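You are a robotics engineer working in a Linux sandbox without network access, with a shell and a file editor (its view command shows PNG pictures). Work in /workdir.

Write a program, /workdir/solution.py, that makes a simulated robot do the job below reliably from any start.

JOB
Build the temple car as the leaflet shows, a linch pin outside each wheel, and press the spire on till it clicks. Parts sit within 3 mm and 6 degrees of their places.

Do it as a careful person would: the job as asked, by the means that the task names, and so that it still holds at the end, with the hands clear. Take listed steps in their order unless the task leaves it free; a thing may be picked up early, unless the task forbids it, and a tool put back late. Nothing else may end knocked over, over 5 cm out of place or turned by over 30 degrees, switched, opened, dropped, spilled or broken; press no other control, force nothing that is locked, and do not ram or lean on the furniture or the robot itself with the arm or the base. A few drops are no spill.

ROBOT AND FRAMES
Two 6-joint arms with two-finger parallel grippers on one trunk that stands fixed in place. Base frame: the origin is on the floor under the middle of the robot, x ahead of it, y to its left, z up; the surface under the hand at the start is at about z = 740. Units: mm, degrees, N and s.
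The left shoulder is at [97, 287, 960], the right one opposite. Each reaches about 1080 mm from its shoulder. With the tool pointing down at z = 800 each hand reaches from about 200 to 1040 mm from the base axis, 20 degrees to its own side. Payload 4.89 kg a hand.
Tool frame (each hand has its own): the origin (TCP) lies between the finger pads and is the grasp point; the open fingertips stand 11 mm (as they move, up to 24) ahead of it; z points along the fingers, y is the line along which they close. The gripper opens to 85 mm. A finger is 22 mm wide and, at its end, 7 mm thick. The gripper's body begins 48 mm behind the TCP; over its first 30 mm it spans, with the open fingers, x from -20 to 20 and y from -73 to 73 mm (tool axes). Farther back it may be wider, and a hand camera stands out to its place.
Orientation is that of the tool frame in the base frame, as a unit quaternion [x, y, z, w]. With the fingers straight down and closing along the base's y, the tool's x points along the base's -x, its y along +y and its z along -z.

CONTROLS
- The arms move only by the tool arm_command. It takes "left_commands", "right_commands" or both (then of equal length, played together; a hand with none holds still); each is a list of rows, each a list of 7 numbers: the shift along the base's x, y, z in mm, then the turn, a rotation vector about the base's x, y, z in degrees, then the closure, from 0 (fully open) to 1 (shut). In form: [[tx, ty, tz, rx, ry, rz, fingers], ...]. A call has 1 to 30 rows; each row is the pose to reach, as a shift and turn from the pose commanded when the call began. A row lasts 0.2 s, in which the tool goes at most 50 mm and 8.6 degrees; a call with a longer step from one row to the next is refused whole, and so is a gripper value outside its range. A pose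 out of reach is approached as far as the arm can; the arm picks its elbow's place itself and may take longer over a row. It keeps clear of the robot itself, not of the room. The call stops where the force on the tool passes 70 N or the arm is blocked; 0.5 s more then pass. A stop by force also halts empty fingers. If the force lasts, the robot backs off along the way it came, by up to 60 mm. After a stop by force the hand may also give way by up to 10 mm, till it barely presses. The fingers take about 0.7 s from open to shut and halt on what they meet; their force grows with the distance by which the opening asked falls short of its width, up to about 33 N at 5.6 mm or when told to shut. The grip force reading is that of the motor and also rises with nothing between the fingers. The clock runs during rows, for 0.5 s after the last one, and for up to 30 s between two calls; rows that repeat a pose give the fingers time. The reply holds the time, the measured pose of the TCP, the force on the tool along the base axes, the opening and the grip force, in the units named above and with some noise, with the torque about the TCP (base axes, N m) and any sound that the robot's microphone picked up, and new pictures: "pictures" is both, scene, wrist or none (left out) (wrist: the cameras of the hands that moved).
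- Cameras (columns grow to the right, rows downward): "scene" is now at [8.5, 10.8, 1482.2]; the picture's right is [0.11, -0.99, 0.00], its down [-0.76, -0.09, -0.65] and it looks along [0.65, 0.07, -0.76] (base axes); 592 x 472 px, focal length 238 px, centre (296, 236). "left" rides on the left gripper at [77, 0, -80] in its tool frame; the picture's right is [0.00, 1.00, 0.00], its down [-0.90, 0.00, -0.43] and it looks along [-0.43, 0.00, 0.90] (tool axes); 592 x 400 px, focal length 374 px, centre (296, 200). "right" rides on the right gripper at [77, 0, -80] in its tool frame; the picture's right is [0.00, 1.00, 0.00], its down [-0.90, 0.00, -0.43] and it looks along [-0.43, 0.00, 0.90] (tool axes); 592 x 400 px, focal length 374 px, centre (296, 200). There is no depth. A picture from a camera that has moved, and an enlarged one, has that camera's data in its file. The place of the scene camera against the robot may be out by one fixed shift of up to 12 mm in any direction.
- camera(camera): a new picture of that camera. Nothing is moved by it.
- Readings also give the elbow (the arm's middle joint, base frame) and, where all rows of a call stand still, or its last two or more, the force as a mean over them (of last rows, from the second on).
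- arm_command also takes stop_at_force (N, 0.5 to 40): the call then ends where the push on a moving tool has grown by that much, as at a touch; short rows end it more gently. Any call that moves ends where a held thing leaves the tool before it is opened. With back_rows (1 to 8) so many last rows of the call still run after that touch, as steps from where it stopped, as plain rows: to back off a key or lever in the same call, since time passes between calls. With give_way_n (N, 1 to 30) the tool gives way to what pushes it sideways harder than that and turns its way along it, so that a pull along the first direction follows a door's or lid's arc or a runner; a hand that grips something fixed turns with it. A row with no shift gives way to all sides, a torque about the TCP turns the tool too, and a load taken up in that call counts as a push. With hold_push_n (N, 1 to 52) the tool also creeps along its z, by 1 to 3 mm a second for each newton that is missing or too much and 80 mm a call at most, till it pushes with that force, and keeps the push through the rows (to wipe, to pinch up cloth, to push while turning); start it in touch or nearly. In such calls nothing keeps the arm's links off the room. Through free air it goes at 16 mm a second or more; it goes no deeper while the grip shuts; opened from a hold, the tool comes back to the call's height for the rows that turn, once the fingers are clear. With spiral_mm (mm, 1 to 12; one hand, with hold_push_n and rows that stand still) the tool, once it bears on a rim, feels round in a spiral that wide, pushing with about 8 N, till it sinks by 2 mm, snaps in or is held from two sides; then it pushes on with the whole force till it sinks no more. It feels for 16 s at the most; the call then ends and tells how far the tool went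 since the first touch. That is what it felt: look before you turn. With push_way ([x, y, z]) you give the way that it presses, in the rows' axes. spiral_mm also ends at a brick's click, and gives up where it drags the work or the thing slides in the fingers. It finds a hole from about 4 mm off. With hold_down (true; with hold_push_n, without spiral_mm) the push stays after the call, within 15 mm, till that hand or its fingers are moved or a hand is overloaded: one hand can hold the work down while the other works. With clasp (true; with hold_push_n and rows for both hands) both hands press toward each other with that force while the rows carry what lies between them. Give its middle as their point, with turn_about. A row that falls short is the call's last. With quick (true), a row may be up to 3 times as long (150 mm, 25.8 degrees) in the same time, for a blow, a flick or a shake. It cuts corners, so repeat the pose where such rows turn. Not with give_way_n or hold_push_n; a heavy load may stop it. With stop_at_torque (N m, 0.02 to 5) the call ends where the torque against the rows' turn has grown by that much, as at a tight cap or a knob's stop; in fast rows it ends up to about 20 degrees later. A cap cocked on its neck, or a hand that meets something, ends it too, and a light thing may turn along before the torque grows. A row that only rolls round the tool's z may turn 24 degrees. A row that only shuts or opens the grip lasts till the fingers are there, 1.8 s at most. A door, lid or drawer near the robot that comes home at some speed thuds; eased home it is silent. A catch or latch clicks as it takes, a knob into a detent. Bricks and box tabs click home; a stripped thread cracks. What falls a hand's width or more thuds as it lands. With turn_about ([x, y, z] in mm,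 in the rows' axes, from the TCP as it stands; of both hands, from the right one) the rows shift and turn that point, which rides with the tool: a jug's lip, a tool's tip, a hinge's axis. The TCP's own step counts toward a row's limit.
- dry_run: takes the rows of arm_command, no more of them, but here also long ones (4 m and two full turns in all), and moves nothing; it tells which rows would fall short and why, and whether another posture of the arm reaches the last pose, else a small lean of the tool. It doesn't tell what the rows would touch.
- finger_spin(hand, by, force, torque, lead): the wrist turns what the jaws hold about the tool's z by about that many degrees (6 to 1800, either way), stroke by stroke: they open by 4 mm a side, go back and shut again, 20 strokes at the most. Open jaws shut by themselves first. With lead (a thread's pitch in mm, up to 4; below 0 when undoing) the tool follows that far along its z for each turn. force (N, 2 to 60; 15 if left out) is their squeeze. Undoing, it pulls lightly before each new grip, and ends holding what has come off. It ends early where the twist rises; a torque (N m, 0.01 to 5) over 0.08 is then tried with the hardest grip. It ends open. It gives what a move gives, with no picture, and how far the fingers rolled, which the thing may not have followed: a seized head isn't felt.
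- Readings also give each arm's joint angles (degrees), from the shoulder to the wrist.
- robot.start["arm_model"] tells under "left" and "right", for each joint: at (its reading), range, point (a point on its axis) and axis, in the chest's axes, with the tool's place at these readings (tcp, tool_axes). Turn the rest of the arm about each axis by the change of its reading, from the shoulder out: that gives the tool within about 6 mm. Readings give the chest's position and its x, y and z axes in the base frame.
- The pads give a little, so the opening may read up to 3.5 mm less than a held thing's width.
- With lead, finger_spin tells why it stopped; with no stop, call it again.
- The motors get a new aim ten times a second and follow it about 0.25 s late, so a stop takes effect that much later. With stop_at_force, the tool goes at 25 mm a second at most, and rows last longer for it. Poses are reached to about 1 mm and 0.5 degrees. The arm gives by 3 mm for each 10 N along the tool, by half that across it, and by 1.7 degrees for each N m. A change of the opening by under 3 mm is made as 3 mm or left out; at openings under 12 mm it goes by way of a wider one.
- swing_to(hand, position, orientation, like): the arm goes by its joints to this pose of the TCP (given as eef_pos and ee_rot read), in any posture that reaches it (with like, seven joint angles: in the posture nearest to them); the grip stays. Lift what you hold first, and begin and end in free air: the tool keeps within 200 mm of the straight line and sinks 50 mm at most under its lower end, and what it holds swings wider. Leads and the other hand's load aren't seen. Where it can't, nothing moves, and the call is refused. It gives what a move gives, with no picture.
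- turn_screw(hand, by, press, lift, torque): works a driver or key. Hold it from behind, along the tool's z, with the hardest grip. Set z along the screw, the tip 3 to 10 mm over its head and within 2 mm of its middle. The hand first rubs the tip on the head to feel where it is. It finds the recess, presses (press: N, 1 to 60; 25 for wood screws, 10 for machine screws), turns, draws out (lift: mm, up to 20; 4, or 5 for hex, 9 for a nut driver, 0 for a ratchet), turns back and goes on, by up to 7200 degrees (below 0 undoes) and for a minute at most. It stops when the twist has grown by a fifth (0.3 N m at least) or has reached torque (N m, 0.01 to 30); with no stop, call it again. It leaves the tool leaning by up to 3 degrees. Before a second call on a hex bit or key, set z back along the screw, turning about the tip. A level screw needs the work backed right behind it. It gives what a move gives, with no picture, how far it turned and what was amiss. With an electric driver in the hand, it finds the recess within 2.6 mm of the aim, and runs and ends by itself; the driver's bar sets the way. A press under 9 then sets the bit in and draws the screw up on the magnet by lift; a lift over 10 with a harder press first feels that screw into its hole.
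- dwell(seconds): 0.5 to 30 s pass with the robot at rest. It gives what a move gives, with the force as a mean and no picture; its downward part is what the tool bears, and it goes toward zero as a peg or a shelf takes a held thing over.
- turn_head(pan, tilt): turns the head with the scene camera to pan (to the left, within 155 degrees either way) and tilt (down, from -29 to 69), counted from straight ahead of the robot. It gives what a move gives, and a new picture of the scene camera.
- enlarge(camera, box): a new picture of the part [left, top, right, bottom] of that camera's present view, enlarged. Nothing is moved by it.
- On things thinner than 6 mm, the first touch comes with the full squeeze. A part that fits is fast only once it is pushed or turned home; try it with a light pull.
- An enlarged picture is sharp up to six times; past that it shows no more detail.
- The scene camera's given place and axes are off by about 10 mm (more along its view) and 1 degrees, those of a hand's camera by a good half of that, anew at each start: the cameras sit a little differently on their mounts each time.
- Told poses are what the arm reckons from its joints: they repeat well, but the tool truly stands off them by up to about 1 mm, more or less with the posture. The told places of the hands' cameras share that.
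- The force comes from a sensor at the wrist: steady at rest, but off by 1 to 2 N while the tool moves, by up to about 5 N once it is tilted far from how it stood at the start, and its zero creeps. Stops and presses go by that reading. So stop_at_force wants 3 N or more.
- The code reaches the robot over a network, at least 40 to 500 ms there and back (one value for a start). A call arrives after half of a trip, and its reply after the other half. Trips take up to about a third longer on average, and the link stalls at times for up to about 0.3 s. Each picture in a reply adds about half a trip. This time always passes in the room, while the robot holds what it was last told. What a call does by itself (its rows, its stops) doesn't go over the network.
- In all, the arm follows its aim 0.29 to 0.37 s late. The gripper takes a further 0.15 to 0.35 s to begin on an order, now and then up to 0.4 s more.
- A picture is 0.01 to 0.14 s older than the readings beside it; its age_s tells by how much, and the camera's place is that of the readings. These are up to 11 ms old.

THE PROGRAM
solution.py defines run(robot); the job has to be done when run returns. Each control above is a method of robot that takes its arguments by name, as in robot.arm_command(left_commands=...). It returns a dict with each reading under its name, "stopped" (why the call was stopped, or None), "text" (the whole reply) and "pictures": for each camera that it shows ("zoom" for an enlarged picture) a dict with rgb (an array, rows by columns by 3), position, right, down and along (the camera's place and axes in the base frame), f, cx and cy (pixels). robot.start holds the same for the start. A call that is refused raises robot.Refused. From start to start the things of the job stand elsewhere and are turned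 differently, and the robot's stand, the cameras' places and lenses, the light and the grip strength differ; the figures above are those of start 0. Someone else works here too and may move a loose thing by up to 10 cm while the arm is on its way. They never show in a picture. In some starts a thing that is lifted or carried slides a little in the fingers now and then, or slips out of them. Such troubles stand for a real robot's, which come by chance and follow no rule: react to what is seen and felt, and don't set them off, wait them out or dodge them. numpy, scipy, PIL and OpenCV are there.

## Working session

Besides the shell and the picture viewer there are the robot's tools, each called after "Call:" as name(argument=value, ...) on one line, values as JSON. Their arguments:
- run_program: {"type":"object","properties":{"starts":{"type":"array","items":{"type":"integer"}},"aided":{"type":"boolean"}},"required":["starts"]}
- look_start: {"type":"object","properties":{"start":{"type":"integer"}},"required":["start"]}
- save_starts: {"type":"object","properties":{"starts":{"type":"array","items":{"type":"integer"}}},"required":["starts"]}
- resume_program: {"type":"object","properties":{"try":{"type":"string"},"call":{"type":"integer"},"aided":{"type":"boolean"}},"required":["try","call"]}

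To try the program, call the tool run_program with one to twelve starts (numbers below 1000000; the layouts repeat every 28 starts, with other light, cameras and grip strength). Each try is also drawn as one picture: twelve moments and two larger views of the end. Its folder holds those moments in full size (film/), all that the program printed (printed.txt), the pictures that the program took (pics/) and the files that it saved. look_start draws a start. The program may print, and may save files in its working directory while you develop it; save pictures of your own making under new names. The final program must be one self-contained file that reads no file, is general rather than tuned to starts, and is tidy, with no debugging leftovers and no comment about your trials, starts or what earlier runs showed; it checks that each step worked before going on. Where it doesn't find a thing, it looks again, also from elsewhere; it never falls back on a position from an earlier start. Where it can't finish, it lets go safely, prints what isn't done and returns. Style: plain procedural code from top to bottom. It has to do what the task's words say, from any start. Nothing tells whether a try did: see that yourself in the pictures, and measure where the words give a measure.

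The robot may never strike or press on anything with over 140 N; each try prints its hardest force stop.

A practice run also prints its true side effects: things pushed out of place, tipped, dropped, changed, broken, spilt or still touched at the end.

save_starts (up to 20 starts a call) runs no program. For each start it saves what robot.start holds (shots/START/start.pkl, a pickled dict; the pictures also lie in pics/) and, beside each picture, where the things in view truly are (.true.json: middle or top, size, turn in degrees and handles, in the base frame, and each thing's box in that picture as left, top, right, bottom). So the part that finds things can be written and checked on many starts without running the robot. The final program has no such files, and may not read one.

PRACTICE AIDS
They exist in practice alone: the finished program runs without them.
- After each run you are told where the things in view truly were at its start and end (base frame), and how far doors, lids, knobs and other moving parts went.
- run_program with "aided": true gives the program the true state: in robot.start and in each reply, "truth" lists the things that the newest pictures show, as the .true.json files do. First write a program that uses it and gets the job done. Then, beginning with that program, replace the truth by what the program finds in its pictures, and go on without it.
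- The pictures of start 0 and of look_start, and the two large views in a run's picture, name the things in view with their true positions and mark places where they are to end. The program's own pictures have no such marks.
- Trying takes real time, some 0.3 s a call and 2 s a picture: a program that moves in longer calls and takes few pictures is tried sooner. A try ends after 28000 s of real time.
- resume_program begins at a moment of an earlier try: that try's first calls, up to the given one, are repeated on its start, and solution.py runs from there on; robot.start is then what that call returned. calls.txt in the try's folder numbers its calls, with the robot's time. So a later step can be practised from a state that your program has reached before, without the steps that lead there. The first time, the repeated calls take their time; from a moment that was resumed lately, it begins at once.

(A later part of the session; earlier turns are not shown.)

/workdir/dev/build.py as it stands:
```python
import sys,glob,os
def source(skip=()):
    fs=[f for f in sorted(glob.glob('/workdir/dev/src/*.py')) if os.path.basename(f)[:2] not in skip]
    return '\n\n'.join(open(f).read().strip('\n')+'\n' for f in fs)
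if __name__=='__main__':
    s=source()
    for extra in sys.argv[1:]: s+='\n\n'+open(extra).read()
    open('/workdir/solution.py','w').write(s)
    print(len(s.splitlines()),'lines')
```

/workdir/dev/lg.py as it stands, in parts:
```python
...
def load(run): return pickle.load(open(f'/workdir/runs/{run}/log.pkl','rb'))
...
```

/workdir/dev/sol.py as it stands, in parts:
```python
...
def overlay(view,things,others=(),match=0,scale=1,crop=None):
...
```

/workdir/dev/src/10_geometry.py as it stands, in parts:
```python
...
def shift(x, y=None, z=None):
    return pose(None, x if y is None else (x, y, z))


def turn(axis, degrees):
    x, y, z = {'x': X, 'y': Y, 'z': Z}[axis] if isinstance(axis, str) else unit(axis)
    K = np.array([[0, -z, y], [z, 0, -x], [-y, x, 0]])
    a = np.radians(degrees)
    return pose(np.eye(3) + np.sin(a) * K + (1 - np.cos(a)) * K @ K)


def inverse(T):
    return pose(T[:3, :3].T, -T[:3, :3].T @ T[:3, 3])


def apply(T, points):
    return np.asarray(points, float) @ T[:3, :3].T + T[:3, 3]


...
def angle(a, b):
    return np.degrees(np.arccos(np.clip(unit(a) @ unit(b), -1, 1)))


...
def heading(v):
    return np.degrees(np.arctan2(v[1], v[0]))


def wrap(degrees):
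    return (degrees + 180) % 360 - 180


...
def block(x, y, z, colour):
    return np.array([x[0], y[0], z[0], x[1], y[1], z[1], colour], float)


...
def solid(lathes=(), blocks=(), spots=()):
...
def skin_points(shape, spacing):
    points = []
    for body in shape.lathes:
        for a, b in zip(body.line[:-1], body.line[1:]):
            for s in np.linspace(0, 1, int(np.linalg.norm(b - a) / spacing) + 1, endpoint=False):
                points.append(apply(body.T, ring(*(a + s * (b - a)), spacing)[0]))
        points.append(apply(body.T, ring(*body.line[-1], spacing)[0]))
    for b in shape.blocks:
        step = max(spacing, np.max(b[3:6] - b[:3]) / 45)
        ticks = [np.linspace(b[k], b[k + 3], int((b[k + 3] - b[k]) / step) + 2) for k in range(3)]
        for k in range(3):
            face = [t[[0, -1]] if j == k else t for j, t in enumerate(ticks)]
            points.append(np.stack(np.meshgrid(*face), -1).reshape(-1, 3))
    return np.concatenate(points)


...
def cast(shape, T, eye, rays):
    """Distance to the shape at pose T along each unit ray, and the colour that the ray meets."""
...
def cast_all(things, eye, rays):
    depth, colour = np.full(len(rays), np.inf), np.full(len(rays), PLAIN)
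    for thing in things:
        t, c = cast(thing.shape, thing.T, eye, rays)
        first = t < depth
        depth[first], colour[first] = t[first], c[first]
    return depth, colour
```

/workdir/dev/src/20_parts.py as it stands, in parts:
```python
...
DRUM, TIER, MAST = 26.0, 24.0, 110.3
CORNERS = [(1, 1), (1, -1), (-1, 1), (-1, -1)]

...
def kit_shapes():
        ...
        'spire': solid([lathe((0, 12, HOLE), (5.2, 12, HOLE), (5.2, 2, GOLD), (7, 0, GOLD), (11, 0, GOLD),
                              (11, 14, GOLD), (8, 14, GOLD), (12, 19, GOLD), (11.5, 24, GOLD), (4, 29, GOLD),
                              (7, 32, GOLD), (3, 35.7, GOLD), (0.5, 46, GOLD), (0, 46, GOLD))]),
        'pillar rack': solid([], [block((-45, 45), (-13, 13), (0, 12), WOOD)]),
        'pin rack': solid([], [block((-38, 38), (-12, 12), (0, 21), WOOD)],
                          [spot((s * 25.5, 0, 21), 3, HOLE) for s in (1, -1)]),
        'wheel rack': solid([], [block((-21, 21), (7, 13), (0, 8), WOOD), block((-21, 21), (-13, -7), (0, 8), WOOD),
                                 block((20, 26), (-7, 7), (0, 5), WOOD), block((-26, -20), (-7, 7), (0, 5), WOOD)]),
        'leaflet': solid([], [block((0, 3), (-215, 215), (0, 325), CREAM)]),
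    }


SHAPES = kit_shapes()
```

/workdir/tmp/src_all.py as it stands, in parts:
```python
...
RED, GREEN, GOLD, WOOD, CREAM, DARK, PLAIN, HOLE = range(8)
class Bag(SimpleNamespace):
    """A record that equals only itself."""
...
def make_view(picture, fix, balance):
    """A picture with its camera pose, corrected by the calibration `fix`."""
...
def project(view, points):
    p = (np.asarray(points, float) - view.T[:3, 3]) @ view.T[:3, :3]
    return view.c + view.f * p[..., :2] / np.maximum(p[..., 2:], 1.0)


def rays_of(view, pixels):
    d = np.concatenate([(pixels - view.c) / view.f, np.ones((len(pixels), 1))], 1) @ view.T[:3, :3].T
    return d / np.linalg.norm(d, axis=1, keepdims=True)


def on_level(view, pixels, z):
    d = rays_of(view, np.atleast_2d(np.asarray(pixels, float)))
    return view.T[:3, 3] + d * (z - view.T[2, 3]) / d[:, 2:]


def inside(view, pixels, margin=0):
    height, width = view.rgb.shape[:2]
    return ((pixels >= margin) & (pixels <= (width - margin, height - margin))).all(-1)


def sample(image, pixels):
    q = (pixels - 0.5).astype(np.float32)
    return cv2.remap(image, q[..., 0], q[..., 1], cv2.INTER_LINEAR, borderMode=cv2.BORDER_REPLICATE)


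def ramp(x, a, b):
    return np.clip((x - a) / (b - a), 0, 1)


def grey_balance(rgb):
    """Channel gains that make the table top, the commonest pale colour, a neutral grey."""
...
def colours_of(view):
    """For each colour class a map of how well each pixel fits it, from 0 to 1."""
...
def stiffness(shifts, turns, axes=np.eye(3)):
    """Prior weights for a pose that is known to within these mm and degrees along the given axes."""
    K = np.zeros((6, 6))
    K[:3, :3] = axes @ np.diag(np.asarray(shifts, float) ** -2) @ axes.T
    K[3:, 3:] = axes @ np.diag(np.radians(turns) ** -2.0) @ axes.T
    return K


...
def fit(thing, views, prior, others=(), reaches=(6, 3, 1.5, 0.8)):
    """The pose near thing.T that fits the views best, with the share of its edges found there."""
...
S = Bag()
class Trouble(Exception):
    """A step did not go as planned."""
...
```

View /workdir/tmp/a.png

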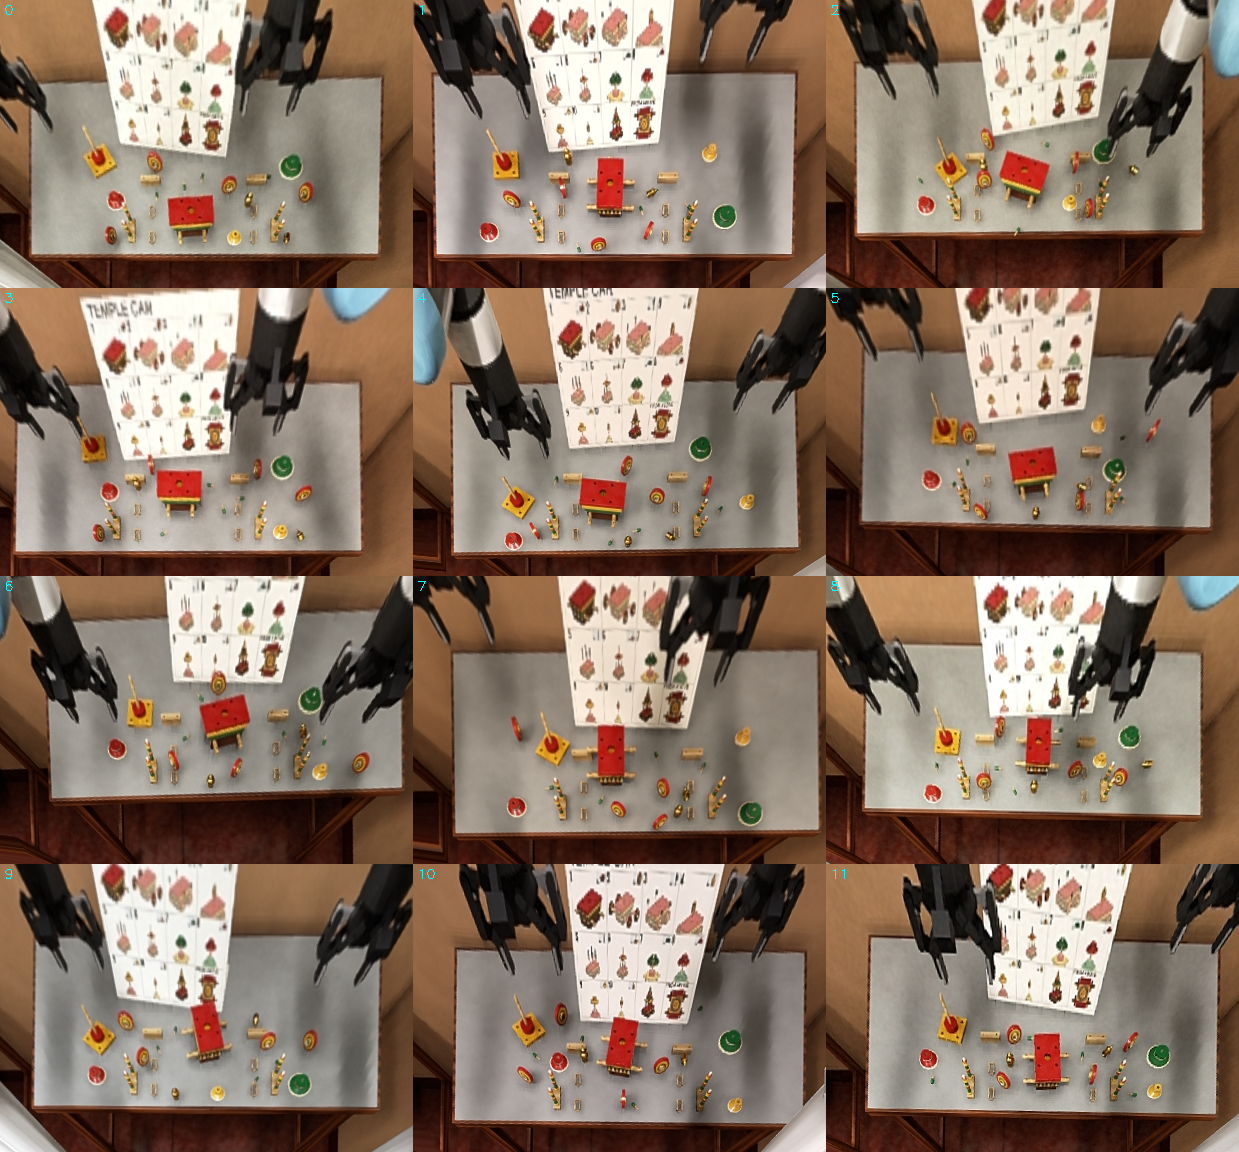

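```bash
cd /workdir/dev; python3 - <<'EOF'
import re
p='src/10_geometry.py'; s=open(p).read()
s=s.replace("step = max(spacing, np.max(b[3:6] - b[:3]) / 45)","step = max(spacing, np.max(b[3:6] - b[:3]) / 80)")
open(p,'w').write(s)
p='src/20_parts.py'; s=open(p).read()
s=s.replace("""        'leaflet': solid([], [block((0, 3), (-215, 215), (0, 325), CREAM)]),
""","""        'leaflet': solid([], [block((0, 2), (-215, 215), (0, 325), CREAM)]),
""")
s+='''
RACKS = ('pillar rack', 'pin rack', 'wheel rack')

# How each thing can rest on the table: the tilt of its z, and the range of turns in which it looks different.
RESTS = {'body': [(0, 180)], 'wheel': [(90, 180), (0, 0)], 'pin': [(90, 360)], 'urn': [(0, 0), (80.5, 360)],
         'pillar': [(0, 0), (90, 360)], 'canopy': [(0, 90)], 'green tier': [(0, 0), (180, 0)],
         'red tier': [(0, 0), (180, 0)], 'yellow tier': [(0, 0), (180, 0)], 'spire': [(85, 360), (0, 0)],
         'pillar rack': [(0, 180)], 'pin rack': [(0, 180)], 'wheel rack': [(0, 180)]}
'''
open(p,'w').write(s)
EOF
cat > src/55_finding.py <<'EOF'
# ---------------------------------------------------------------- finding things

def new_thing(name, T):
    return Bag(name=name, shape=SHAPES[name], T=T, state='fixed' if name in RACKS + ('leaflet',) else 'loose',
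               share=0.0, tries=0)


def middle(thing):
    return apply(thing.T, thing.shape.centre)


def resting(name, tilt, yaw, place):
    """The pose of a thing that rests on the table with its middle over a place."""
    T = turn('z', yaw) @ turn('y', tilt) @ shift(-SHAPES[name].centre)
    lift = 2 if name == 'pillar' and tilt == 0 else 0
    return shift(place[0], place[1], S.table.z + lift - apply(T, SHAPES[name].skin)[:, 2].min()) @ T


def on_table(points, margin=0):
    return (np.abs(apply(inverse(S.table.T), points)[..., :2]) < S.table.half - margin).all(-1)


def outline_table(picture):
    """Sets the table's outline from a scene picture, and returns the leaflet that stands on it."""
    view = make_view(picture, np.eye(4), np.ones(3))
    grid = np.stack(np.meshgrid(np.arange(250, 1600, 4.0), np.arange(-1100, 1100, 4.0), [S.table.z]), -1)[:, :, 0]
    rgb = cv2.GaussianBlur(sample(view.rgb, project(view, grid)).astype(np.float32), (0, 0), 1) + 1
    value = rgb.mean(2)
    tint = rgb / value[..., None]
    ahead = (np.abs(grid[..., 0] - 750) < 250) & (np.abs(grid[..., 1]) < 550) & (np.ptp(tint, axis=2) < 0.3)
    if ahead.sum() < 2000:
        raise Trouble('the table is not in view')
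    value /= np.median(value[ahead])
    pale = np.abs(tint - np.median(tint[ahead], axis=0)).max(2) < 0.09

    def largest(mask):
        labels, count = ndimage.label(ndimage.binary_opening(mask, np.ones((4, 4))))
        if not count:
            raise Trouble('table or leaflet is not in view')
        return grid[labels == 1 + np.bincount(labels.ravel())[1:][np.unique(labels[ahead])[1:] - 1].argmax()] \
            if False else grid[labels == max(range(1, count + 1), key=lambda k: (labels == k).sum())]

    centre, size, yaw = cv2.minAreaRect(largest(pale & (value > 0.4) & (value < 1.2))[:, :2].astype(np.float32))
    S.table.T, S.table.half = shift(*centre, S.table.z) @ turn('z', yaw), np.array(size) / 2
    sheet = largest(pale & (value > 1.25) & on_table(grid, 30))
    a, b = (sheet[(sheet @ (1, s, 0)).argmin()] for s in (1, -1))
    return new_thing('leaflet', shift((a + b) / 2) @ turn('z', heading(b - a) - 90) @ turn('y', 28))


def cover(view, mask, thing, margin):
    """Marks the pixels that a thing takes up."""
    points = apply(thing.T, thing.shape.skin)
    ahead = (points - view.T[:3, 3]) @ view.T[:3, 2]
    pixels = project(view, points[ahead > 20])
    shown = inside(view, pixels, 0.01)
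    if shown.any():
        marks = np.ones(mask.shape, np.uint8)
        marks[tuple(pixels[shown].astype(int).T[::-1])] = 0
        scale = view.f / np.percentile(ahead[ahead > 20][shown], 20)
        mask |= cv2.distanceTransform(marks, cv2.DIST_L2, 3) <= (2 + margin) * scale + 1


def unexplained(view):
    """The pixels in which new things may show: over the table, and clear of all that is known."""
    maps = colours_of(view)
    height, width = maps.shape[1:]
    pixels = np.stack(np.meshgrid(np.arange(width) + 0.5, np.arange(height) + 0.5), -1).reshape(-1, 2)
    places = on_level(view, pixels, S.table.z)
    top = on_table(places, 35).reshape(height, width).astype(np.uint8)
    near = on_table(places, -35).reshape(height, width)
    bare = ndimage.binary_opening(near & (maps[PLAIN] > 0.7) & (maps[DARK] < 0.3), np.ones((5, 5)))
    if bare.any():
        cv2.fillConvexPoly(top, cv2.convexHull(cv2.findNonZero(bare.astype(np.uint8))), 1)
    known = np.zeros((height, width), bool)
    for thing in S.things + view.fingers:
        cover(view, known, thing, 1)
    return ((top > 0) | near & (maps[GREEN] > 0.5)) & ~known


def gains(view):
    """For each colour class: how much each pixel speaks for (1) or against (-1) a thing of that colour."""
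    if not hasattr(view, 'gains'):
        maps = colours_of(view)
        view.gains = (1.5 * maps - 0.5 - 0.5 * maps[PLAIN] * (1 - maps)) * (1 - maps[DARK] * (1 - maps))
        view.gains[[DARK, PLAIN, HOLE]] = 0
    return view.gains


def stencil(view, shape, T, others=()):
    """Pixels on a thing, the colours due there, and the area in square mm that each stands for."""
    eye = view.T[:3, 3]
    skin = project(view, apply(T, shape.skin[::7]))
    low, high = skin.min(0), skin.max(0)
    ticks = (np.arange(20) + 0.5) / 20
    pixels = low + np.stack(np.meshgrid(ticks, ticks), -1).reshape(-1, 2) * (high - low)
    rays = rays_of(view, pixels)
    depth, colour = cast(shape, T, eye, rays)
    hit = np.isfinite(depth) & (colour < DARK) & (depth < cast_all(others, eye, rays)[0] + 0.5)
    return pixels[hit], colour[hit], np.prod(high - low) / 400 * (np.linalg.norm(apply(T, shape.centre) - eye) / view.f) ** 2


def evidence(view, thing, others=(), mask=None):
    """The area that speaks for a thing at its pose, less that against it, and the area that shows at all."""
    if (middle(thing) - view.T[:3, 3]) @ view.T[:3, 2] < 40:
        return np.zeros(2)
    pixels, colour, area = stencil(view, thing.shape, thing.T, list(others) + view.fingers)
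    shown = inside(view, pixels, 1)
    u, v = pixels[shown].astype(int).T
    weight = np.ones(len(u)) if mask is None else mask[v, u]
    return area * np.array([gains(view)[colour[shown], v, u] @ weight, weight.sum()])


def guesses(view, patch, names):
    """For each way that a thing can rest, the pose that best explains a patch of the picture."""
    v, u = np.nonzero(patch)
    centre = np.array([u.mean(), v.mean()]) + 0.5
    place = on_level(view, centre, S.table.z + 20)[0]
    scale = view.f / np.linalg.norm(place - view.T[:3, 3])
    present = colours_of(view)[:, v, u].sum(1) / scale ** 2
    table = np.pad(gains(view) * view.mask, ((0, 0), (1, 1), (1, 1)))
    closeness = cv2.distanceTransform((~patch).astype(np.uint8), cv2.DIST_L2, 3)
    found = []
    for name in names:
        shape = SHAPES[name]
        step = max(1, round(scale * max(1.5, shape.radius / 14)))
        spots = np.argwhere(closeness[::step, ::step] < 0.45 * shape.radius * scale)[:, ::-1] * step
        for tilt, span in RESTS[name]:
            best = None
            for yaw in np.arange(0, span or 1, 12):
                T = resting(name, tilt, yaw, place)
                height = apply(T, shape.centre)[2]
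                T = resting(name, tilt, yaw, on_level(view, centre, height)[0])
                pixels, colour, area = stencil(view, shape, T)
                if np.minimum(np.bincount(colour, minlength=8) * area, present).sum() < 0.2 * len(colour) * area:
                    break
                q = (spots[:, None] + np.floor(pixels - centre + 1.5).astype(int)).clip(0, np.array(table.shape[:0:-1]) - 1)
                score = table[colour, q[..., 1], q[..., 0]].sum(1) * area
                if best is None or score.max() > best[0]:
                    best = score.max(), name, resting(name, tilt, yaw, on_level(view, spots[score.argmax()] + 0.5, height)[0])
            if best and best[0] > 15:
                found.append(best)
    return sorted(found, key=lambda guess: -guess[0])


def neighbours(thing, within=60):
    return [t for t in S.things if t is not thing
            and np.linalg.norm(middle(t) - middle(thing)) < t.shape.radius + thing.shape.radius + within]


def level_prior(thing, slack=10):
    """A thing on the table may slide and turn, but hardly rise or tilt."""
    round_upright = thing.name not in RACKS + ('body', 'canopy') and abs(thing.T[2, 2]) > 0.9
    return stiffness([slack, slack, 0.25], [0.25, 0.25, 0.1 if round_upright else 15])


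def discover(views, names=tuple(RESTS), near=None, within=150):
    """Adds the things that explain the coloured patches for which nothing known accounts."""
    for view in views:
        view.mask = unexplained(view)
        view.seeds = view.mask & (colours_of(view)[:CREAM].max(0) > 0.5)
    for _ in range(40 * len(views)):
        patches = []
        for view in views:
            count, labels, stats, centres = cv2.connectedComponentsWithStats(view.seeds.astype(np.uint8))
            places = on_level(view, centres, S.table.z + 10)
            areas = stats[:, 4] * (np.linalg.norm(places - view.T[:3, 3], axis=1) / view.f) ** 2
            patches += [(areas[k], view, labels, k) for k in range(1, count) if areas[k] > 60
                        and (near is None or np.linalg.norm((places[k] - near)[:2]) < within)]
        if not patches:
            return
        _, view, labels, k = max(patches, key=lambda patch: patch[0])
        rivals = guesses(view, labels == k, names)[:4]
        winner, most = None, 0
        for score, name, T in rivals:
            if score < 0.5 * rivals[0][0]:
                break
            thing = new_thing(name, T)
            seeing = [v for v in views if evidence(v, thing, mask=v.mask)[1] > 30]
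            found = fit(thing, seeing, level_prior(thing), neighbours(thing), (5, 2.5, 1.2))
            thing.T, thing.share = found.T, found.share
            for_it, shown = sum((evidence(v, thing, mask=v.mask) for v in seeing), np.zeros(2))
            TRACE(name, round(T[2, 2], 1), middle(thing).round(), 'score', round(score), 'for', round(for_it), 'of', round(shown), 'share', round(found.share, 2), found.count)
            if for_it > max(0.3 * shown, 40) and found.share > 0.35 and for_it * (0.5 + found.share) > most:
                winner, most = thing, for_it * (0.5 + found.share)
        TRACE('->', winner and winner.name)
        if winner is None:
            view.seeds &= labels != k
            continue
        S.things.append(winner)
        for v in views:
            known = ~v.mask
            cover(v, known, winner, 1)
            v.mask = ~known
            v.seeds &= v.mask
EOF
cat > src/05_trace.py <<'EOF'
def TRACE(*a): pass
def KEEP(*a, **k): pass
EOF
cat > t4.py <<'EOF'
from sol import *
import sol, time
ims=[]
for s in range(14):
    st=pickle.load(open(f'../shots/{s}/start.pkl','rb')); p=st['pictures']['scene']
    S.table=Bag(z=740.)
    lf=outline_table(p); S.things=[lf]
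    v=make_view(p,np.eye(4),grey_balance(np.asarray(p['rgb'])))
    f=fit(lf,[v],stiffness([20,20,2],[1,5,10],),reaches=(30,15,8)); 
    t0=time.time(); discover([v],['body'])
    import json; tr=json.load(open(f'../shots/{s}/pics/000_scene.true.json'))['things'][0]
    print(s,S.table.T[:2,3].round(),S.table.half.round(),round(heading(S.table.T[:3,0]),1),'leaf',lf.T[:2,3].round(),round(heading(lf.T[:3,0])),f.T[:3,3].round(),round(heading(f.T[:3,0])),round(angle(f.T[:3,2],Z),1),round(f.share,2),
      [((middle(t)-tr['centre']).round(),round(wrap(2*(heading(t.T[:3,0])-tr['yaw']))/2),round(t.share,2)) for t in S.things[1:]],round(time.time()-t0,1))
    lf.T=f.T
    ims.append(overlay(v,S.things,scale=2)[200:620,250:950])
sheet(ims[:4],'../tmp/a.png')
EOF
python3 t4.py
```

```text
0 [834. -24.] [348. 698.] 0.4 leaf [908. 142.] -7 [898. 111. 742.] -10 30.4 0.64 [(array([15., -8., -1.]), 0, 0.46)] 0.5
1 [843.  -7.] [358. 719.] 0.3 leaf [918.  36.] 5 [920.  39. 732.] 1 15.4 0.68 [(array([23.,  2.,  0.]), 0, 0.65)] 0.4
2 [920. -13.] [342. 689.] 0.5 leaf [994. -46.] 10 [994. -77. 742.] 12 30.1 0.67 [(array([ 7., -7., -0.]), 0, 0.38)] 0.3
3 [ 786. -230.] [410. 332.] 90.0 leaf [836.  18.] 4 [838.  -8. 736.] 3 23.9 0.25 [(array([-24.,  -0.,   0.]), 0, 0.42)] 0.2
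4 [789. -48.] [333. 685.] 0.9 leaf [878. -36.] 4 [871. -38. 742.] 11 32.6 0.71 [(array([-19.,   0.,  -0.]), 1, 0.81)] 0.4
5 [902. -43.] [695. 344.] 89.0 leaf [994. -24.] 9 [984. -23. 743.] 11 31.0 0.43 [(array([-10.,   5.,   0.]), -1, 0.58)] 0.5
6 [988. -97.] [353. 703.] 1.9 leaf [1080. -110.] -1 [1041. -109.  766.] 2 45.0 0.61 [(array([21.,  5., -0.]), 1, 0.58)] 0.4
7 [840. -92.] [359. 727.] 0.5 leaf [902.  10.] 0 [912.   0. 730.] 0 19.5 0.47 [(array([20., 14.,  0.]), 0, 0.41)] 0.5
8 [893. -29.] [670. 333.] 88.7 leaf [958. -16.] 6 [902. -44. 775.] 8 48.0 0.31 [(array([-18.,  11.,   0.]), 0, 0.48)] 0.3
9 [872. -26.] [686. 338.] 90.0 leaf [960. 164.] -5 [936. 124. 743.] -13 31.4 0.62 [(array([ -2., -16.,  -0.]), -1, 0.39)] 0.4
10 [ 808. -152.] [783. 349.] 88.6 leaf [876. -84.] -1 [890. -81. 721.] -4 10.0 0.71 [(array([  1., -11.,   0.]), -1, 0.49)] 0.7
11 [854. -67.] [693. 340.] 89.2 leaf [936. -60.] -9 [928. -57. 742.] -11 31.0 0.6 [(array([ -7., -14.,   0.]), -1, 0.66)] 0.4
12 [818. -72.] [333. 694.] 0.4 leaf [858. -10.] 8 [882. -40. 721.] 0 15.0 0.53 [(array([11., 30., -0.]), 1, 0.58)] 0.5
13 [762. -16.] [684. 344.] 90.0 leaf [814.  14.] 1 [832. -18. 721.] 5 9.9 0.83 [(array([ -7., -10.,  -0.]), 0, 0.6)] 0.7
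```

```bash
cd /workdir/dev; python3 - <<'EOF'
p='src/55_finding.py'; s=open(p).read()
a=s.index("    def largest(mask):"); b=s.index("def cover(")
s=s[:a]+'''    labels = ndimage.label(ndimage.binary_opening(pale & (value > 0.4) & (value < 1.2), np.ones((4, 4))))[0]
    top = (np.bincount(labels[ahead], minlength=labels.max() + 1) > 400)[labels] & (labels > 0)
    centre, size, yaw = cv2.minAreaRect(grid[top][:, :2].astype(np.float32))
    S.table.T, S.table.half = shift(*centre, S.table.z) @ turn('z', yaw), np.array(size) / 2
    white = ndimage.binary_opening((value > 1.25) & (np.ptp(tint, axis=2) < 0.3), np.ones((2, 2)))
    labels = ndimage.label(ndimage.binary_opening(ndimage.binary_closing(white, np.ones((5, 5))), np.ones((4, 4))))[0]
    sizes = np.bincount(labels[on_table(grid, 30)], minlength=labels.max() + 2)[1:]
    if sizes.max() < 1000:
        raise Trouble('the leaflet is not in view')
    sheet = grid[labels == 1 + sizes.argmax()]
    a, b = (sheet[(sheet @ (1, s, 0)).argmin()] for s in (1, -1))
    leaflet = new_thing('leaflet', shift((a + b) / 2) @ turn('z', heading(b - a) - 90) @ turn('y', LEAFLET_LEAN))
    view.balance = grey_balance(view.rgb)
    leaflet.T = fit(leaflet, [view], stiffness([30, 30, 0.05], [0.02, 0.02, 10]), reaches=(40, 20, 10)).T
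    return leaflet


'''+s[b:]
open(p,'w').write(s)
p='src/20_parts.py'; s=open(p).read()
s=s.replace("CORNERS =","LEAFLET_LEAN = 31.0\nCORNERS =")
open(p,'w').write(s)
p='t4.py'; s=open(p).read()
s=s.replace("f=fit(lf,[v],stiffness([20,20,2],[1,5,10],),reaches=(30,15,8)); ","f=fit(lf,[v],stiffness([20,20,.05],[.02,.02,10],),reaches=(8,)); ").replace("scale=2)[200:620,250:950]","scale=1.5)[130:460,230:680]").replace("sheet(ims[:4],'../tmp/a.png')","sheet([ims[k] for k in (0,3,6,8,9,12)],'../tmp/a.png',cols=3)")
open(p,'w').write(s)
EOF
python3 t4.py | cut -c1-100
```

```text
0 [834. -24.] [348. 698.] 0.4 leaf [901. 111.] -7 [901. 111. 740.] -7 31.0 0.64 [(array([15., -8., -
1 [843.  -7.] [358. 719.] 0.3 leaf [912.  32.] 5 [912.  33. 740.] 5 31.0 0.49 [(array([23.,  2.,  0.
2 [920. -13.] [342. 689.] 0.5 leaf [997. -77.] 10 [997. -77. 740.] 10 31.0 0.67 [(array([ 7., -7., -
3 [784.  46.] [332. 686.] 0.2 leaf [827.  94.] 4 [827.  92. 740.] 4 31.0 0.46 [(array([-24.,  -0.,  
4 [789. -48.] [333. 685.] 0.9 leaf [874. -35.] 4 [874. -35. 740.] 4 31.0 0.67 [(array([-19.,   0.,  
5 [902. -43.] [695. 344.] 89.0 leaf [1095.  -21.] 0 [1095.  -19.  740.] -1 31.0 0.38 [(array([-10., 
6 [988. -97.] [353. 703.] 1.9 leaf [1076. -109.] -1 [1076. -109.  740.] -1 31.0 0.59 [(array([21.,  
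7 [840. -92.] [359. 727.] 0.5 leaf [900.   0.] -3 [899.   1. 740.] -2 31.0 0.42 [(array([20., 14.,  
8 [893. -29.] [670. 333.] 88.7 leaf [974. -72.] 14 [973. -72. 740.] 14 31.0 0.23 [(array([-18.,  11.
9 [872. -26.] [686. 338.] 90.0 leaf [942. 124.] -8 [941. 125. 740.] -9 31.0 0.58 [(array([  8., -14.
10 [ 808. -152.] [783. 349.] 88.6 leaf [870. -82.] -2 [869. -82. 740.] -2 31.0 0.59 [(array([  1., -
11 [854. -67.] [693. 340.] 89.2 leaf [931. -58.] -9 [931. -58. 740.] -9 31.0 0.6 [(array([ -7., -14.
12 [818. -72.] [333. 694.] 0.4 leaf [865. -51.] 9 [864. -51. 740.] 9 31.0 0.5 [(array([11., 30., -0.
13 [762. -16.] [684. 344.] 90.0 leaf [813. -17.] 1 [813. -17. 740.] 1 31.0 0.5 [(array([ -7., -10., 
```

View /workdir/tmp/a.png

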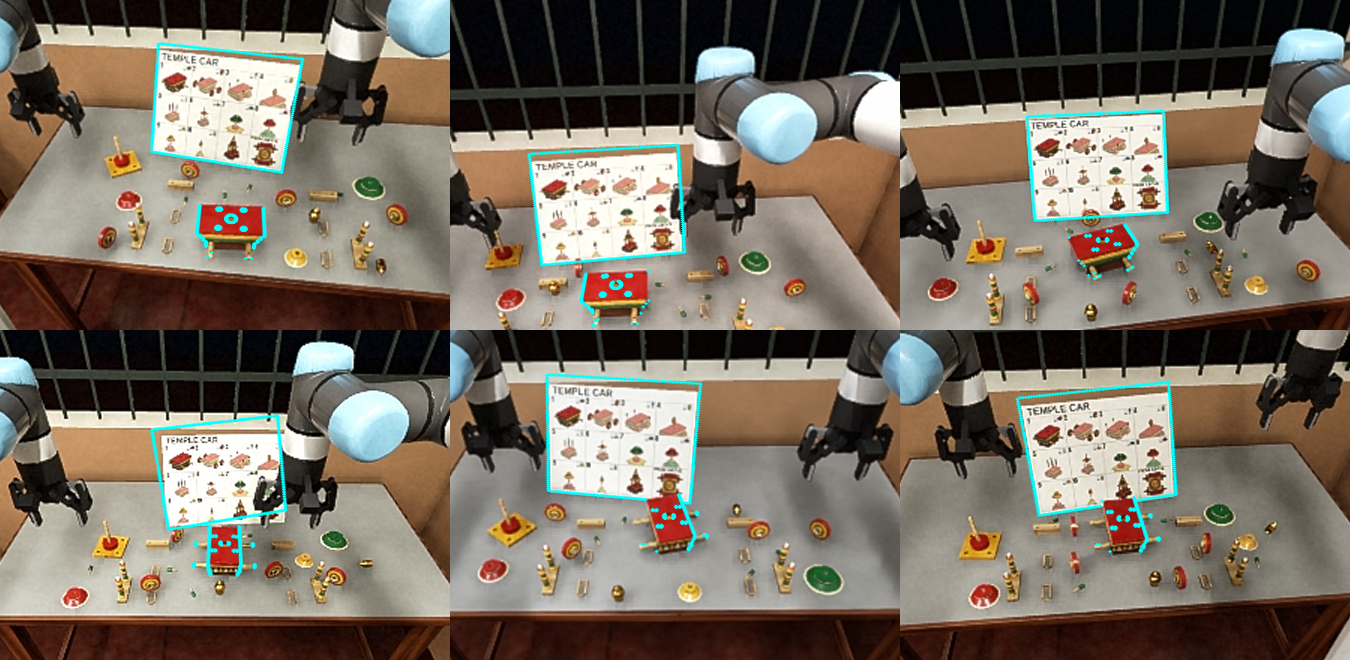

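```bash
cd /workdir/dev; python3 - <<'EOF'
p='src/55_finding.py'; s=open(p).read()
a=s.index("    white = ndimage.binary_opening((value > 1.25)"); b=s.index("def cover(")
s=s[:a]+'''    white = ramp(value, 1.1, 1.3) * (np.ptp(tint, axis=2) < 0.3)
    white = np.where(value < 0.4, 0, 2 * ndimage.grey_closing(white, 7) - 1).astype(np.float32)
    sheet = grid[ndimage.binary_erosion(white > 0.5, np.ones((5, 5))) & on_table(grid, 30)]
    if len(sheet) < 500:
        raise Trouble('the leaflet is not in view')
    face = np.stack(np.meshgrid([0], np.linspace(-210, 210, 29), np.linspace(4, 300, 20)), -1).reshape(-1, 3)

    def board(x, y, yaw):
        return shift(x, y, S.table.z) @ turn('z', yaw) @ turn('y', LEAFLET_LEAN)

    def whiteness(place):
        behind = on_level(view, project(view, apply(board(*place), face)), S.table.z)
        return sample(white, (behind[None, :, :2] - grid[0, 0, :2]) / 4 + 0.5).sum()

    place = np.array([np.percentile(sheet[:, 0], 3), np.median(sheet[:, 1]), 0])
    for step in (40, 20, 10, 5, 2.5):
        place = max((place + step * np.array([i, j, k / 5]) for i in range(-2, 3) for j in range(-2, 3)
                     for k in range(-2, 3)), key=whiteness)
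    return new_thing('leaflet', board(*place))


'''+s[b:]
open(p,'w').write(s)
p='src/20_parts.py'; s=open(p).read()
s=s.replace("(0, 325)","(0, 305)")
open(p,'w').write(s)
p='t4.py'; s=open(p).read()
s=s.replace("    lf.T=f.T\n","").replace("(0,3,6,8,9,12)","(1,5,7,8,9,13)")
open(p,'w').write(s)
EOF
python3 t4.py | cut -c1-90
```

```text
0 [834. -24.] [348. 698.] 0.4 leaf [998.  86.] 7 [996.  85. 740.] 8 31.0 0.21 [(array([15.
1 [843.  -7.] [358. 719.] 0.3 leaf [705.  48.] 10 [720.  49. 740.] 7 31.0 0.2 [(array([23.
2 [920. -13.] [342. 689.] 0.5 leaf [781. -47.] -12 [797. -40. 740.] -15 31.0 0.1 [(array([
3 [784.  46.] [332. 686.] 0.2 leaf [661. 108.] -17 [657. 108. 740.] -17 31.0 0.11 [] 0.3
4 [789. -48.] [333. 685.] 0.9 leaf [876. -32.] 3 [874. -35. 740.] 4 31.0 0.69 [(array([-19
5 [902. -43.] [695. 344.] 89.0 leaf [1100.  -50.] 22 [1140.  -37.  740.] 6 31.0 0.34 [(arr
6 [988. -97.] [353. 703.] 1.9 leaf [1086. -104.] -4 [1076. -109.  740.] -1 31.0 0.6 [(arra
7 [840. -92.] [359. 727.] 0.5 leaf [689.  58.] 23 [697.  50. 740.] 26 31.0 0.17 [] 0.3
8 [893. -29.] [670. 333.] 88.7 leaf [1062.  -90.] 18 [1066.  -82.  740.] 15 31.0 0.17 [(ar
9 [872. -26.] [686. 338.] 90.0 leaf [1056.  110.] 0 [1051.  108.  740.] -1 31.0 0.24 [(arr
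10 [ 808. -152.] [783. 349.] 88.6 leaf [ 649. -104.] 28 [ 672. -107.  740.] 26 31.0 0.15 [
11 [854. -67.] [693. 340.] 89.2 leaf [1054. -136.] 18 [1064. -132.  740.] 15 31.0 0.19 [(a
12 [818. -72.] [333. 694.] 0.4 leaf [753. -87.] 30 [757. -92. 740.] 30 31.0 0.15 [(array([
13 [762. -16.] [684. 344.] 90.0 leaf [616.  22.] 3 [603.  31. 740.] -2 31.0 0.14 [(array([
```

View /workdir/tmp/a.png

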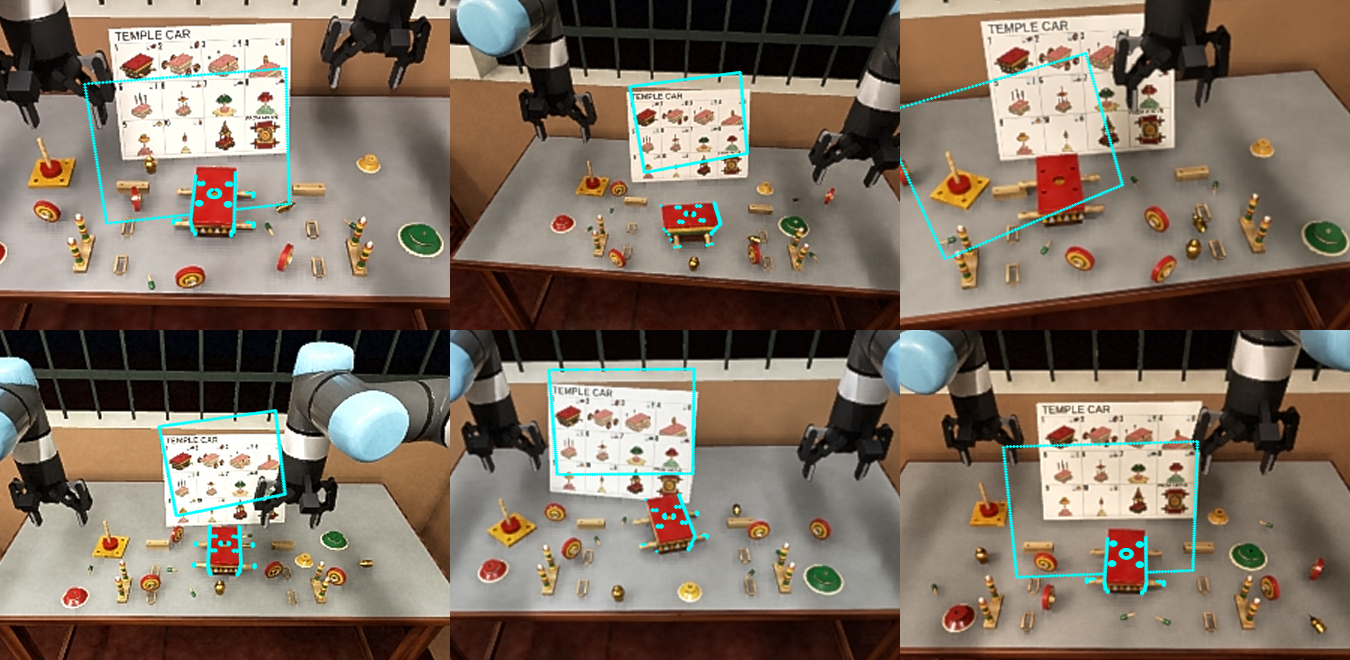

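```bash
cd /workdir/dev; cat > t5.py <<'EOF'
from sol import *
ims=[]
for s in range(12):
    st=pickle.load(open(f'../shots/{s}/start.pkl','rb')); p=st['pictures']['scene']
    v=make_view(p,np.eye(4),np.ones(3))
    rgb=cv2.GaussianBlur(v.rgb.astype(np.float32),(0,0),.7)+1
    P=np.stack(np.meshgrid(np.arange(550,900,10.),np.arange(-500,500,10.),[740.]),-1)[:,:,0]
    g=np.median(sample(rgb,project(v,P)).reshape(-1,3),axis=0)
    r=(rgb/g).min(2); print(s,g.round())
    ims.append(cv2.applyColorMap((np.clip((r-0.5)/1.5,0,1)*255).astype(np.uint8),cv2.COLORMAP_JET)[80:320,120:500,::-1])
sheet(ims,'../tmp/a.png',cols=4,scale=0.9)
EOF
python3 t5.py | tr '\n' ' '
```

```text
0 [163. 150. 132.] 1 [172. 153. 142.] 2 [168. 145. 121.] 3 [167. 149. 136.] 4 [152. 139. 126.] 5 [151. 134. 121.] 6 [142. 133. 121.] 7 [146. 125. 108.] 8 [176. 160. 139.] 9 [162. 154. 146.] 10 [145. 129. 121.] 11 [158. 145. 134.] 
```

View /workdir/tmp/a.png

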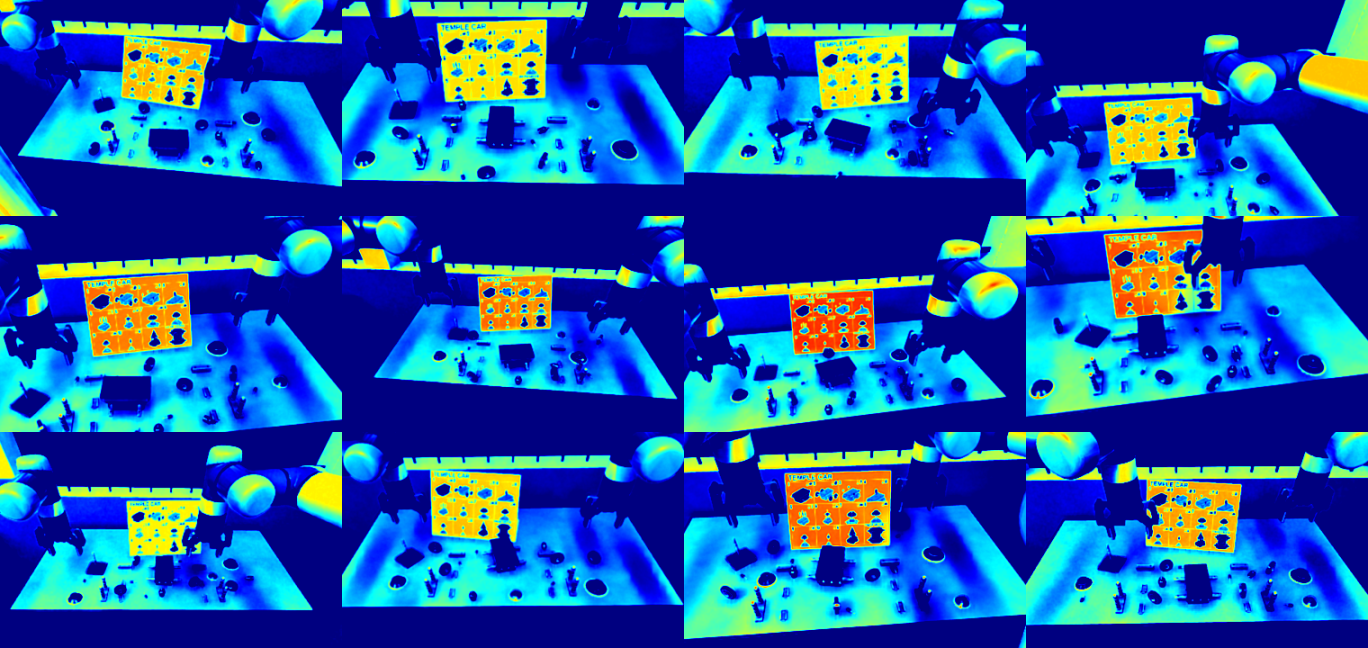

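```bash
cd /workdir/dev; python3 - <<'EOF'
p='src/55_finding.py'; s=open(p).read()
a=s.index("def outline_table("); b=s.index("def cover(")
s=s[:a]+'''def outline_table(view):
    """Sets the outline of the table's grey top from a scene picture."""
    grid = np.stack(np.meshgrid(np.arange(250, 1600, 4.0), np.arange(-1100, 1100, 4.0), [S.table.z]), -1)[:, :, 0]
    rgb = cv2.GaussianBlur(sample(view.rgb, project(view, grid)).astype(np.float32), (0, 0), 1) + 1
    value = rgb.mean(2)
    tint = rgb / value[..., None]
    ahead = (np.abs(grid[..., 0] - 750) < 250) & (np.abs(grid[..., 1]) < 550) & (np.ptp(tint, axis=2) < 0.45)
    if ahead.sum() < 4000:
        raise Trouble('the table is not in view')
    value /= np.median(value[ahead])
    grey = (np.abs(tint - np.median(tint[ahead], axis=0)).max(2) < 0.09) & (value > 0.4) & (value < 1.33)
    labels = ndimage.label(ndimage.binary_opening(grey, np.ones((5, 5))))[0]
    top = (np.bincount(labels[ahead], minlength=labels.max() + 1) > 400)[labels] & (labels > 0)
    if not top.any():
        raise Trouble('the table is not in view')
    centre, size, yaw = cv2.minAreaRect(grid[top][:, :2].astype(np.float32))
    S.table.T, S.table.half = shift(*centre, S.table.z) @ turn('z', yaw), np.array(size) / 2


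def find_leaflet(views, centre, span):
    """The leaning board whose border is brightest against what lies around it, within a span of a place."""
    edge = [(0, y, 0, 0, 0, 1) for y in np.linspace(-200, 200, 20)]
    edge += [(0, s * 215, z, 0, -s, 0) for s in (1, -1) for z in np.linspace(10, 280, 10)]
    points, inward = np.array(edge, float)[:, :3], np.array(edge, float)[:, 3:]
    whites = [cv2.morphologyEx((view.rgb * view.balance).min(2).astype(np.float32), cv2.MORPH_CLOSE, np.ones((5, 5)))
              for view in views]
    best, yaws = np.array(centre, float), np.arange(-21, 22, 3)
    for step in (8, 3):
        ticks = np.arange(-span, span + 1, step)
        places = best + np.stack(np.meshgrid(ticks, ticks, [0]), -1).reshape(-1, 3)
        scores = np.zeros((len(yaws), len(places)))
        for score, yaw in zip(scores, yaws):
            T = turn('z', yaw) @ turn('y', LEAFLET_LEAN)
            for view, white in zip(views, whites):
                on, off = (project(view, places[:, None] + apply(T, points + s * (step + 2) * inward)) for s in (1, -1))
                contrast = np.log((sample(white, on) + 30) / (sample(white, off) + 30)).clip(-0.25, 0.25)
                score += (contrast * inside(view, on) * inside(view, off)).sum(1)
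        i, k = np.unravel_index(scores.argmax(), scores.shape)
        best, yaw, yaws, span = places[k], yaws[i], yaws[i] + np.arange(-3, 3.1, 0.75), 12
    TRACE('leaflet', best.round(), yaw, scores.max().round(1))
    return new_thing('leaflet', shift(best) @ turn('z', yaw) @ turn('y', LEAFLET_LEAN))


'''+s[b:]
open(p,'w').write(s)
EOF
cat > t4.py <<'EOF'
from sol import *
import sol, time, json
sol.TRACE=lambda *a: print(*a,end=' ') if a[0]=='leaflet' else None
ims=[]
for s in range(14):
    st=pickle.load(open(f'../shots/{s}/start.pkl','rb')); p=st['pictures']['scene']
    S.table=Bag(z=740.)
    v=make_view(p,np.eye(4),grey_balance(np.asarray(p['rgb'])))
    outline_table(v); t0=time.time(); lf=find_leaflet([v],S.table.T[:3,3],300); S.things=[lf]
    discover([v],['body'])
    tr=json.load(open(f'../shots/{s}/pics/000_scene.true.json'))['things'][0]
    print(s,S.table.T[:2,3].round(),S.table.half.round(),[((middle(t)-tr['centre']).round(),round(t.share,2)) for t in S.things[1:]],round(time.time()-t0,1))
    ims.append(overlay(v,S.things,scale=1.5)[130:460,230:680])
sheet([ims[k] for k in (1,5,7,8,9,13)],'../tmp/a.png',cols=3,scale=.8)
EOF
python3 t4.py
```

```text
leaflet [903. 111. 740.] -7.5 10.0 0 [834. -24.] [348. 698.] [(array([15., -8., -1.]), 0.46)] 1.1
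leaflet [907.  38. 740.] 5.25 8.0 1 [844.  -6.] [718. 358.] [(array([23.,  2.,  0.]), 0.65)] 0.8
leaflet [997. -76. 740.] 9.0 10.0 2 [918. -13.] [342. 692.] [(array([ 7., -7., -0.]), 0.38)] 0.8
leaflet [830.  96. 740.] 3.75 8.9 3 [782.  49.] [332. 689.] [(array([-24.,  -0.,   0.]), 0.42)] 0.9
leaflet [871. -34. 740.] 3.75 10.0 4 [789. -46.] [333. 687.] [(array([-19.,   0.,  -0.]), 0.81)] 0.9
leaflet [990. -24. 740.] 6.75 10.0 5 [897. -44.] [695. 340.] [(array([-10.,   5.,   0.]), 0.58)] 1.0
leaflet [1082. -109.  740.] -0.75 9.4 6 [988. -97.] [353. 703.] [(array([21.,  5., -0.]), 0.58)] 0.8
leaflet [895. -59. 740.] -2.25 7.7 7 [840. -91.] [358. 727.] [(array([20., 14.,  0.]), 0.41)] 0.8
leaflet [946. -69. 740.] 1.5 7.1 8 [891. -29.] [670. 331.] [(array([-18.,  11.,   0.]), 0.48)] 0.8
leaflet [942. 121. 740.] -6.75 9.5 9 [872. -24.] [688. 338.] [(array([  8., -14.,  -0.]), 0.55)] 0.8
leaflet [875. -80. 740.] -1.5 9.8 10 [ 761. -156.] [786. 387.] [(array([  1., -11.,   0.]), 0.49)] 1.1
leaflet [934. -58. 740.] -10.5 9.0 11 [853. -67.] [695. 339.] [(array([ -7., -14.,   0.]), 0.66)] 0.9
leaflet [867. -47. 740.] 7.5 9.4 12 [ 815. -238.] [336. 860.] [(array([11., 30., -0.]), 0.58)] 1.1
leaflet [818. -13. 740.] 1.5 9.4 13 [750. -14.] [686. 332.] [(array([ -7., -10.,  -0.]), 0.6)] 1.1
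```

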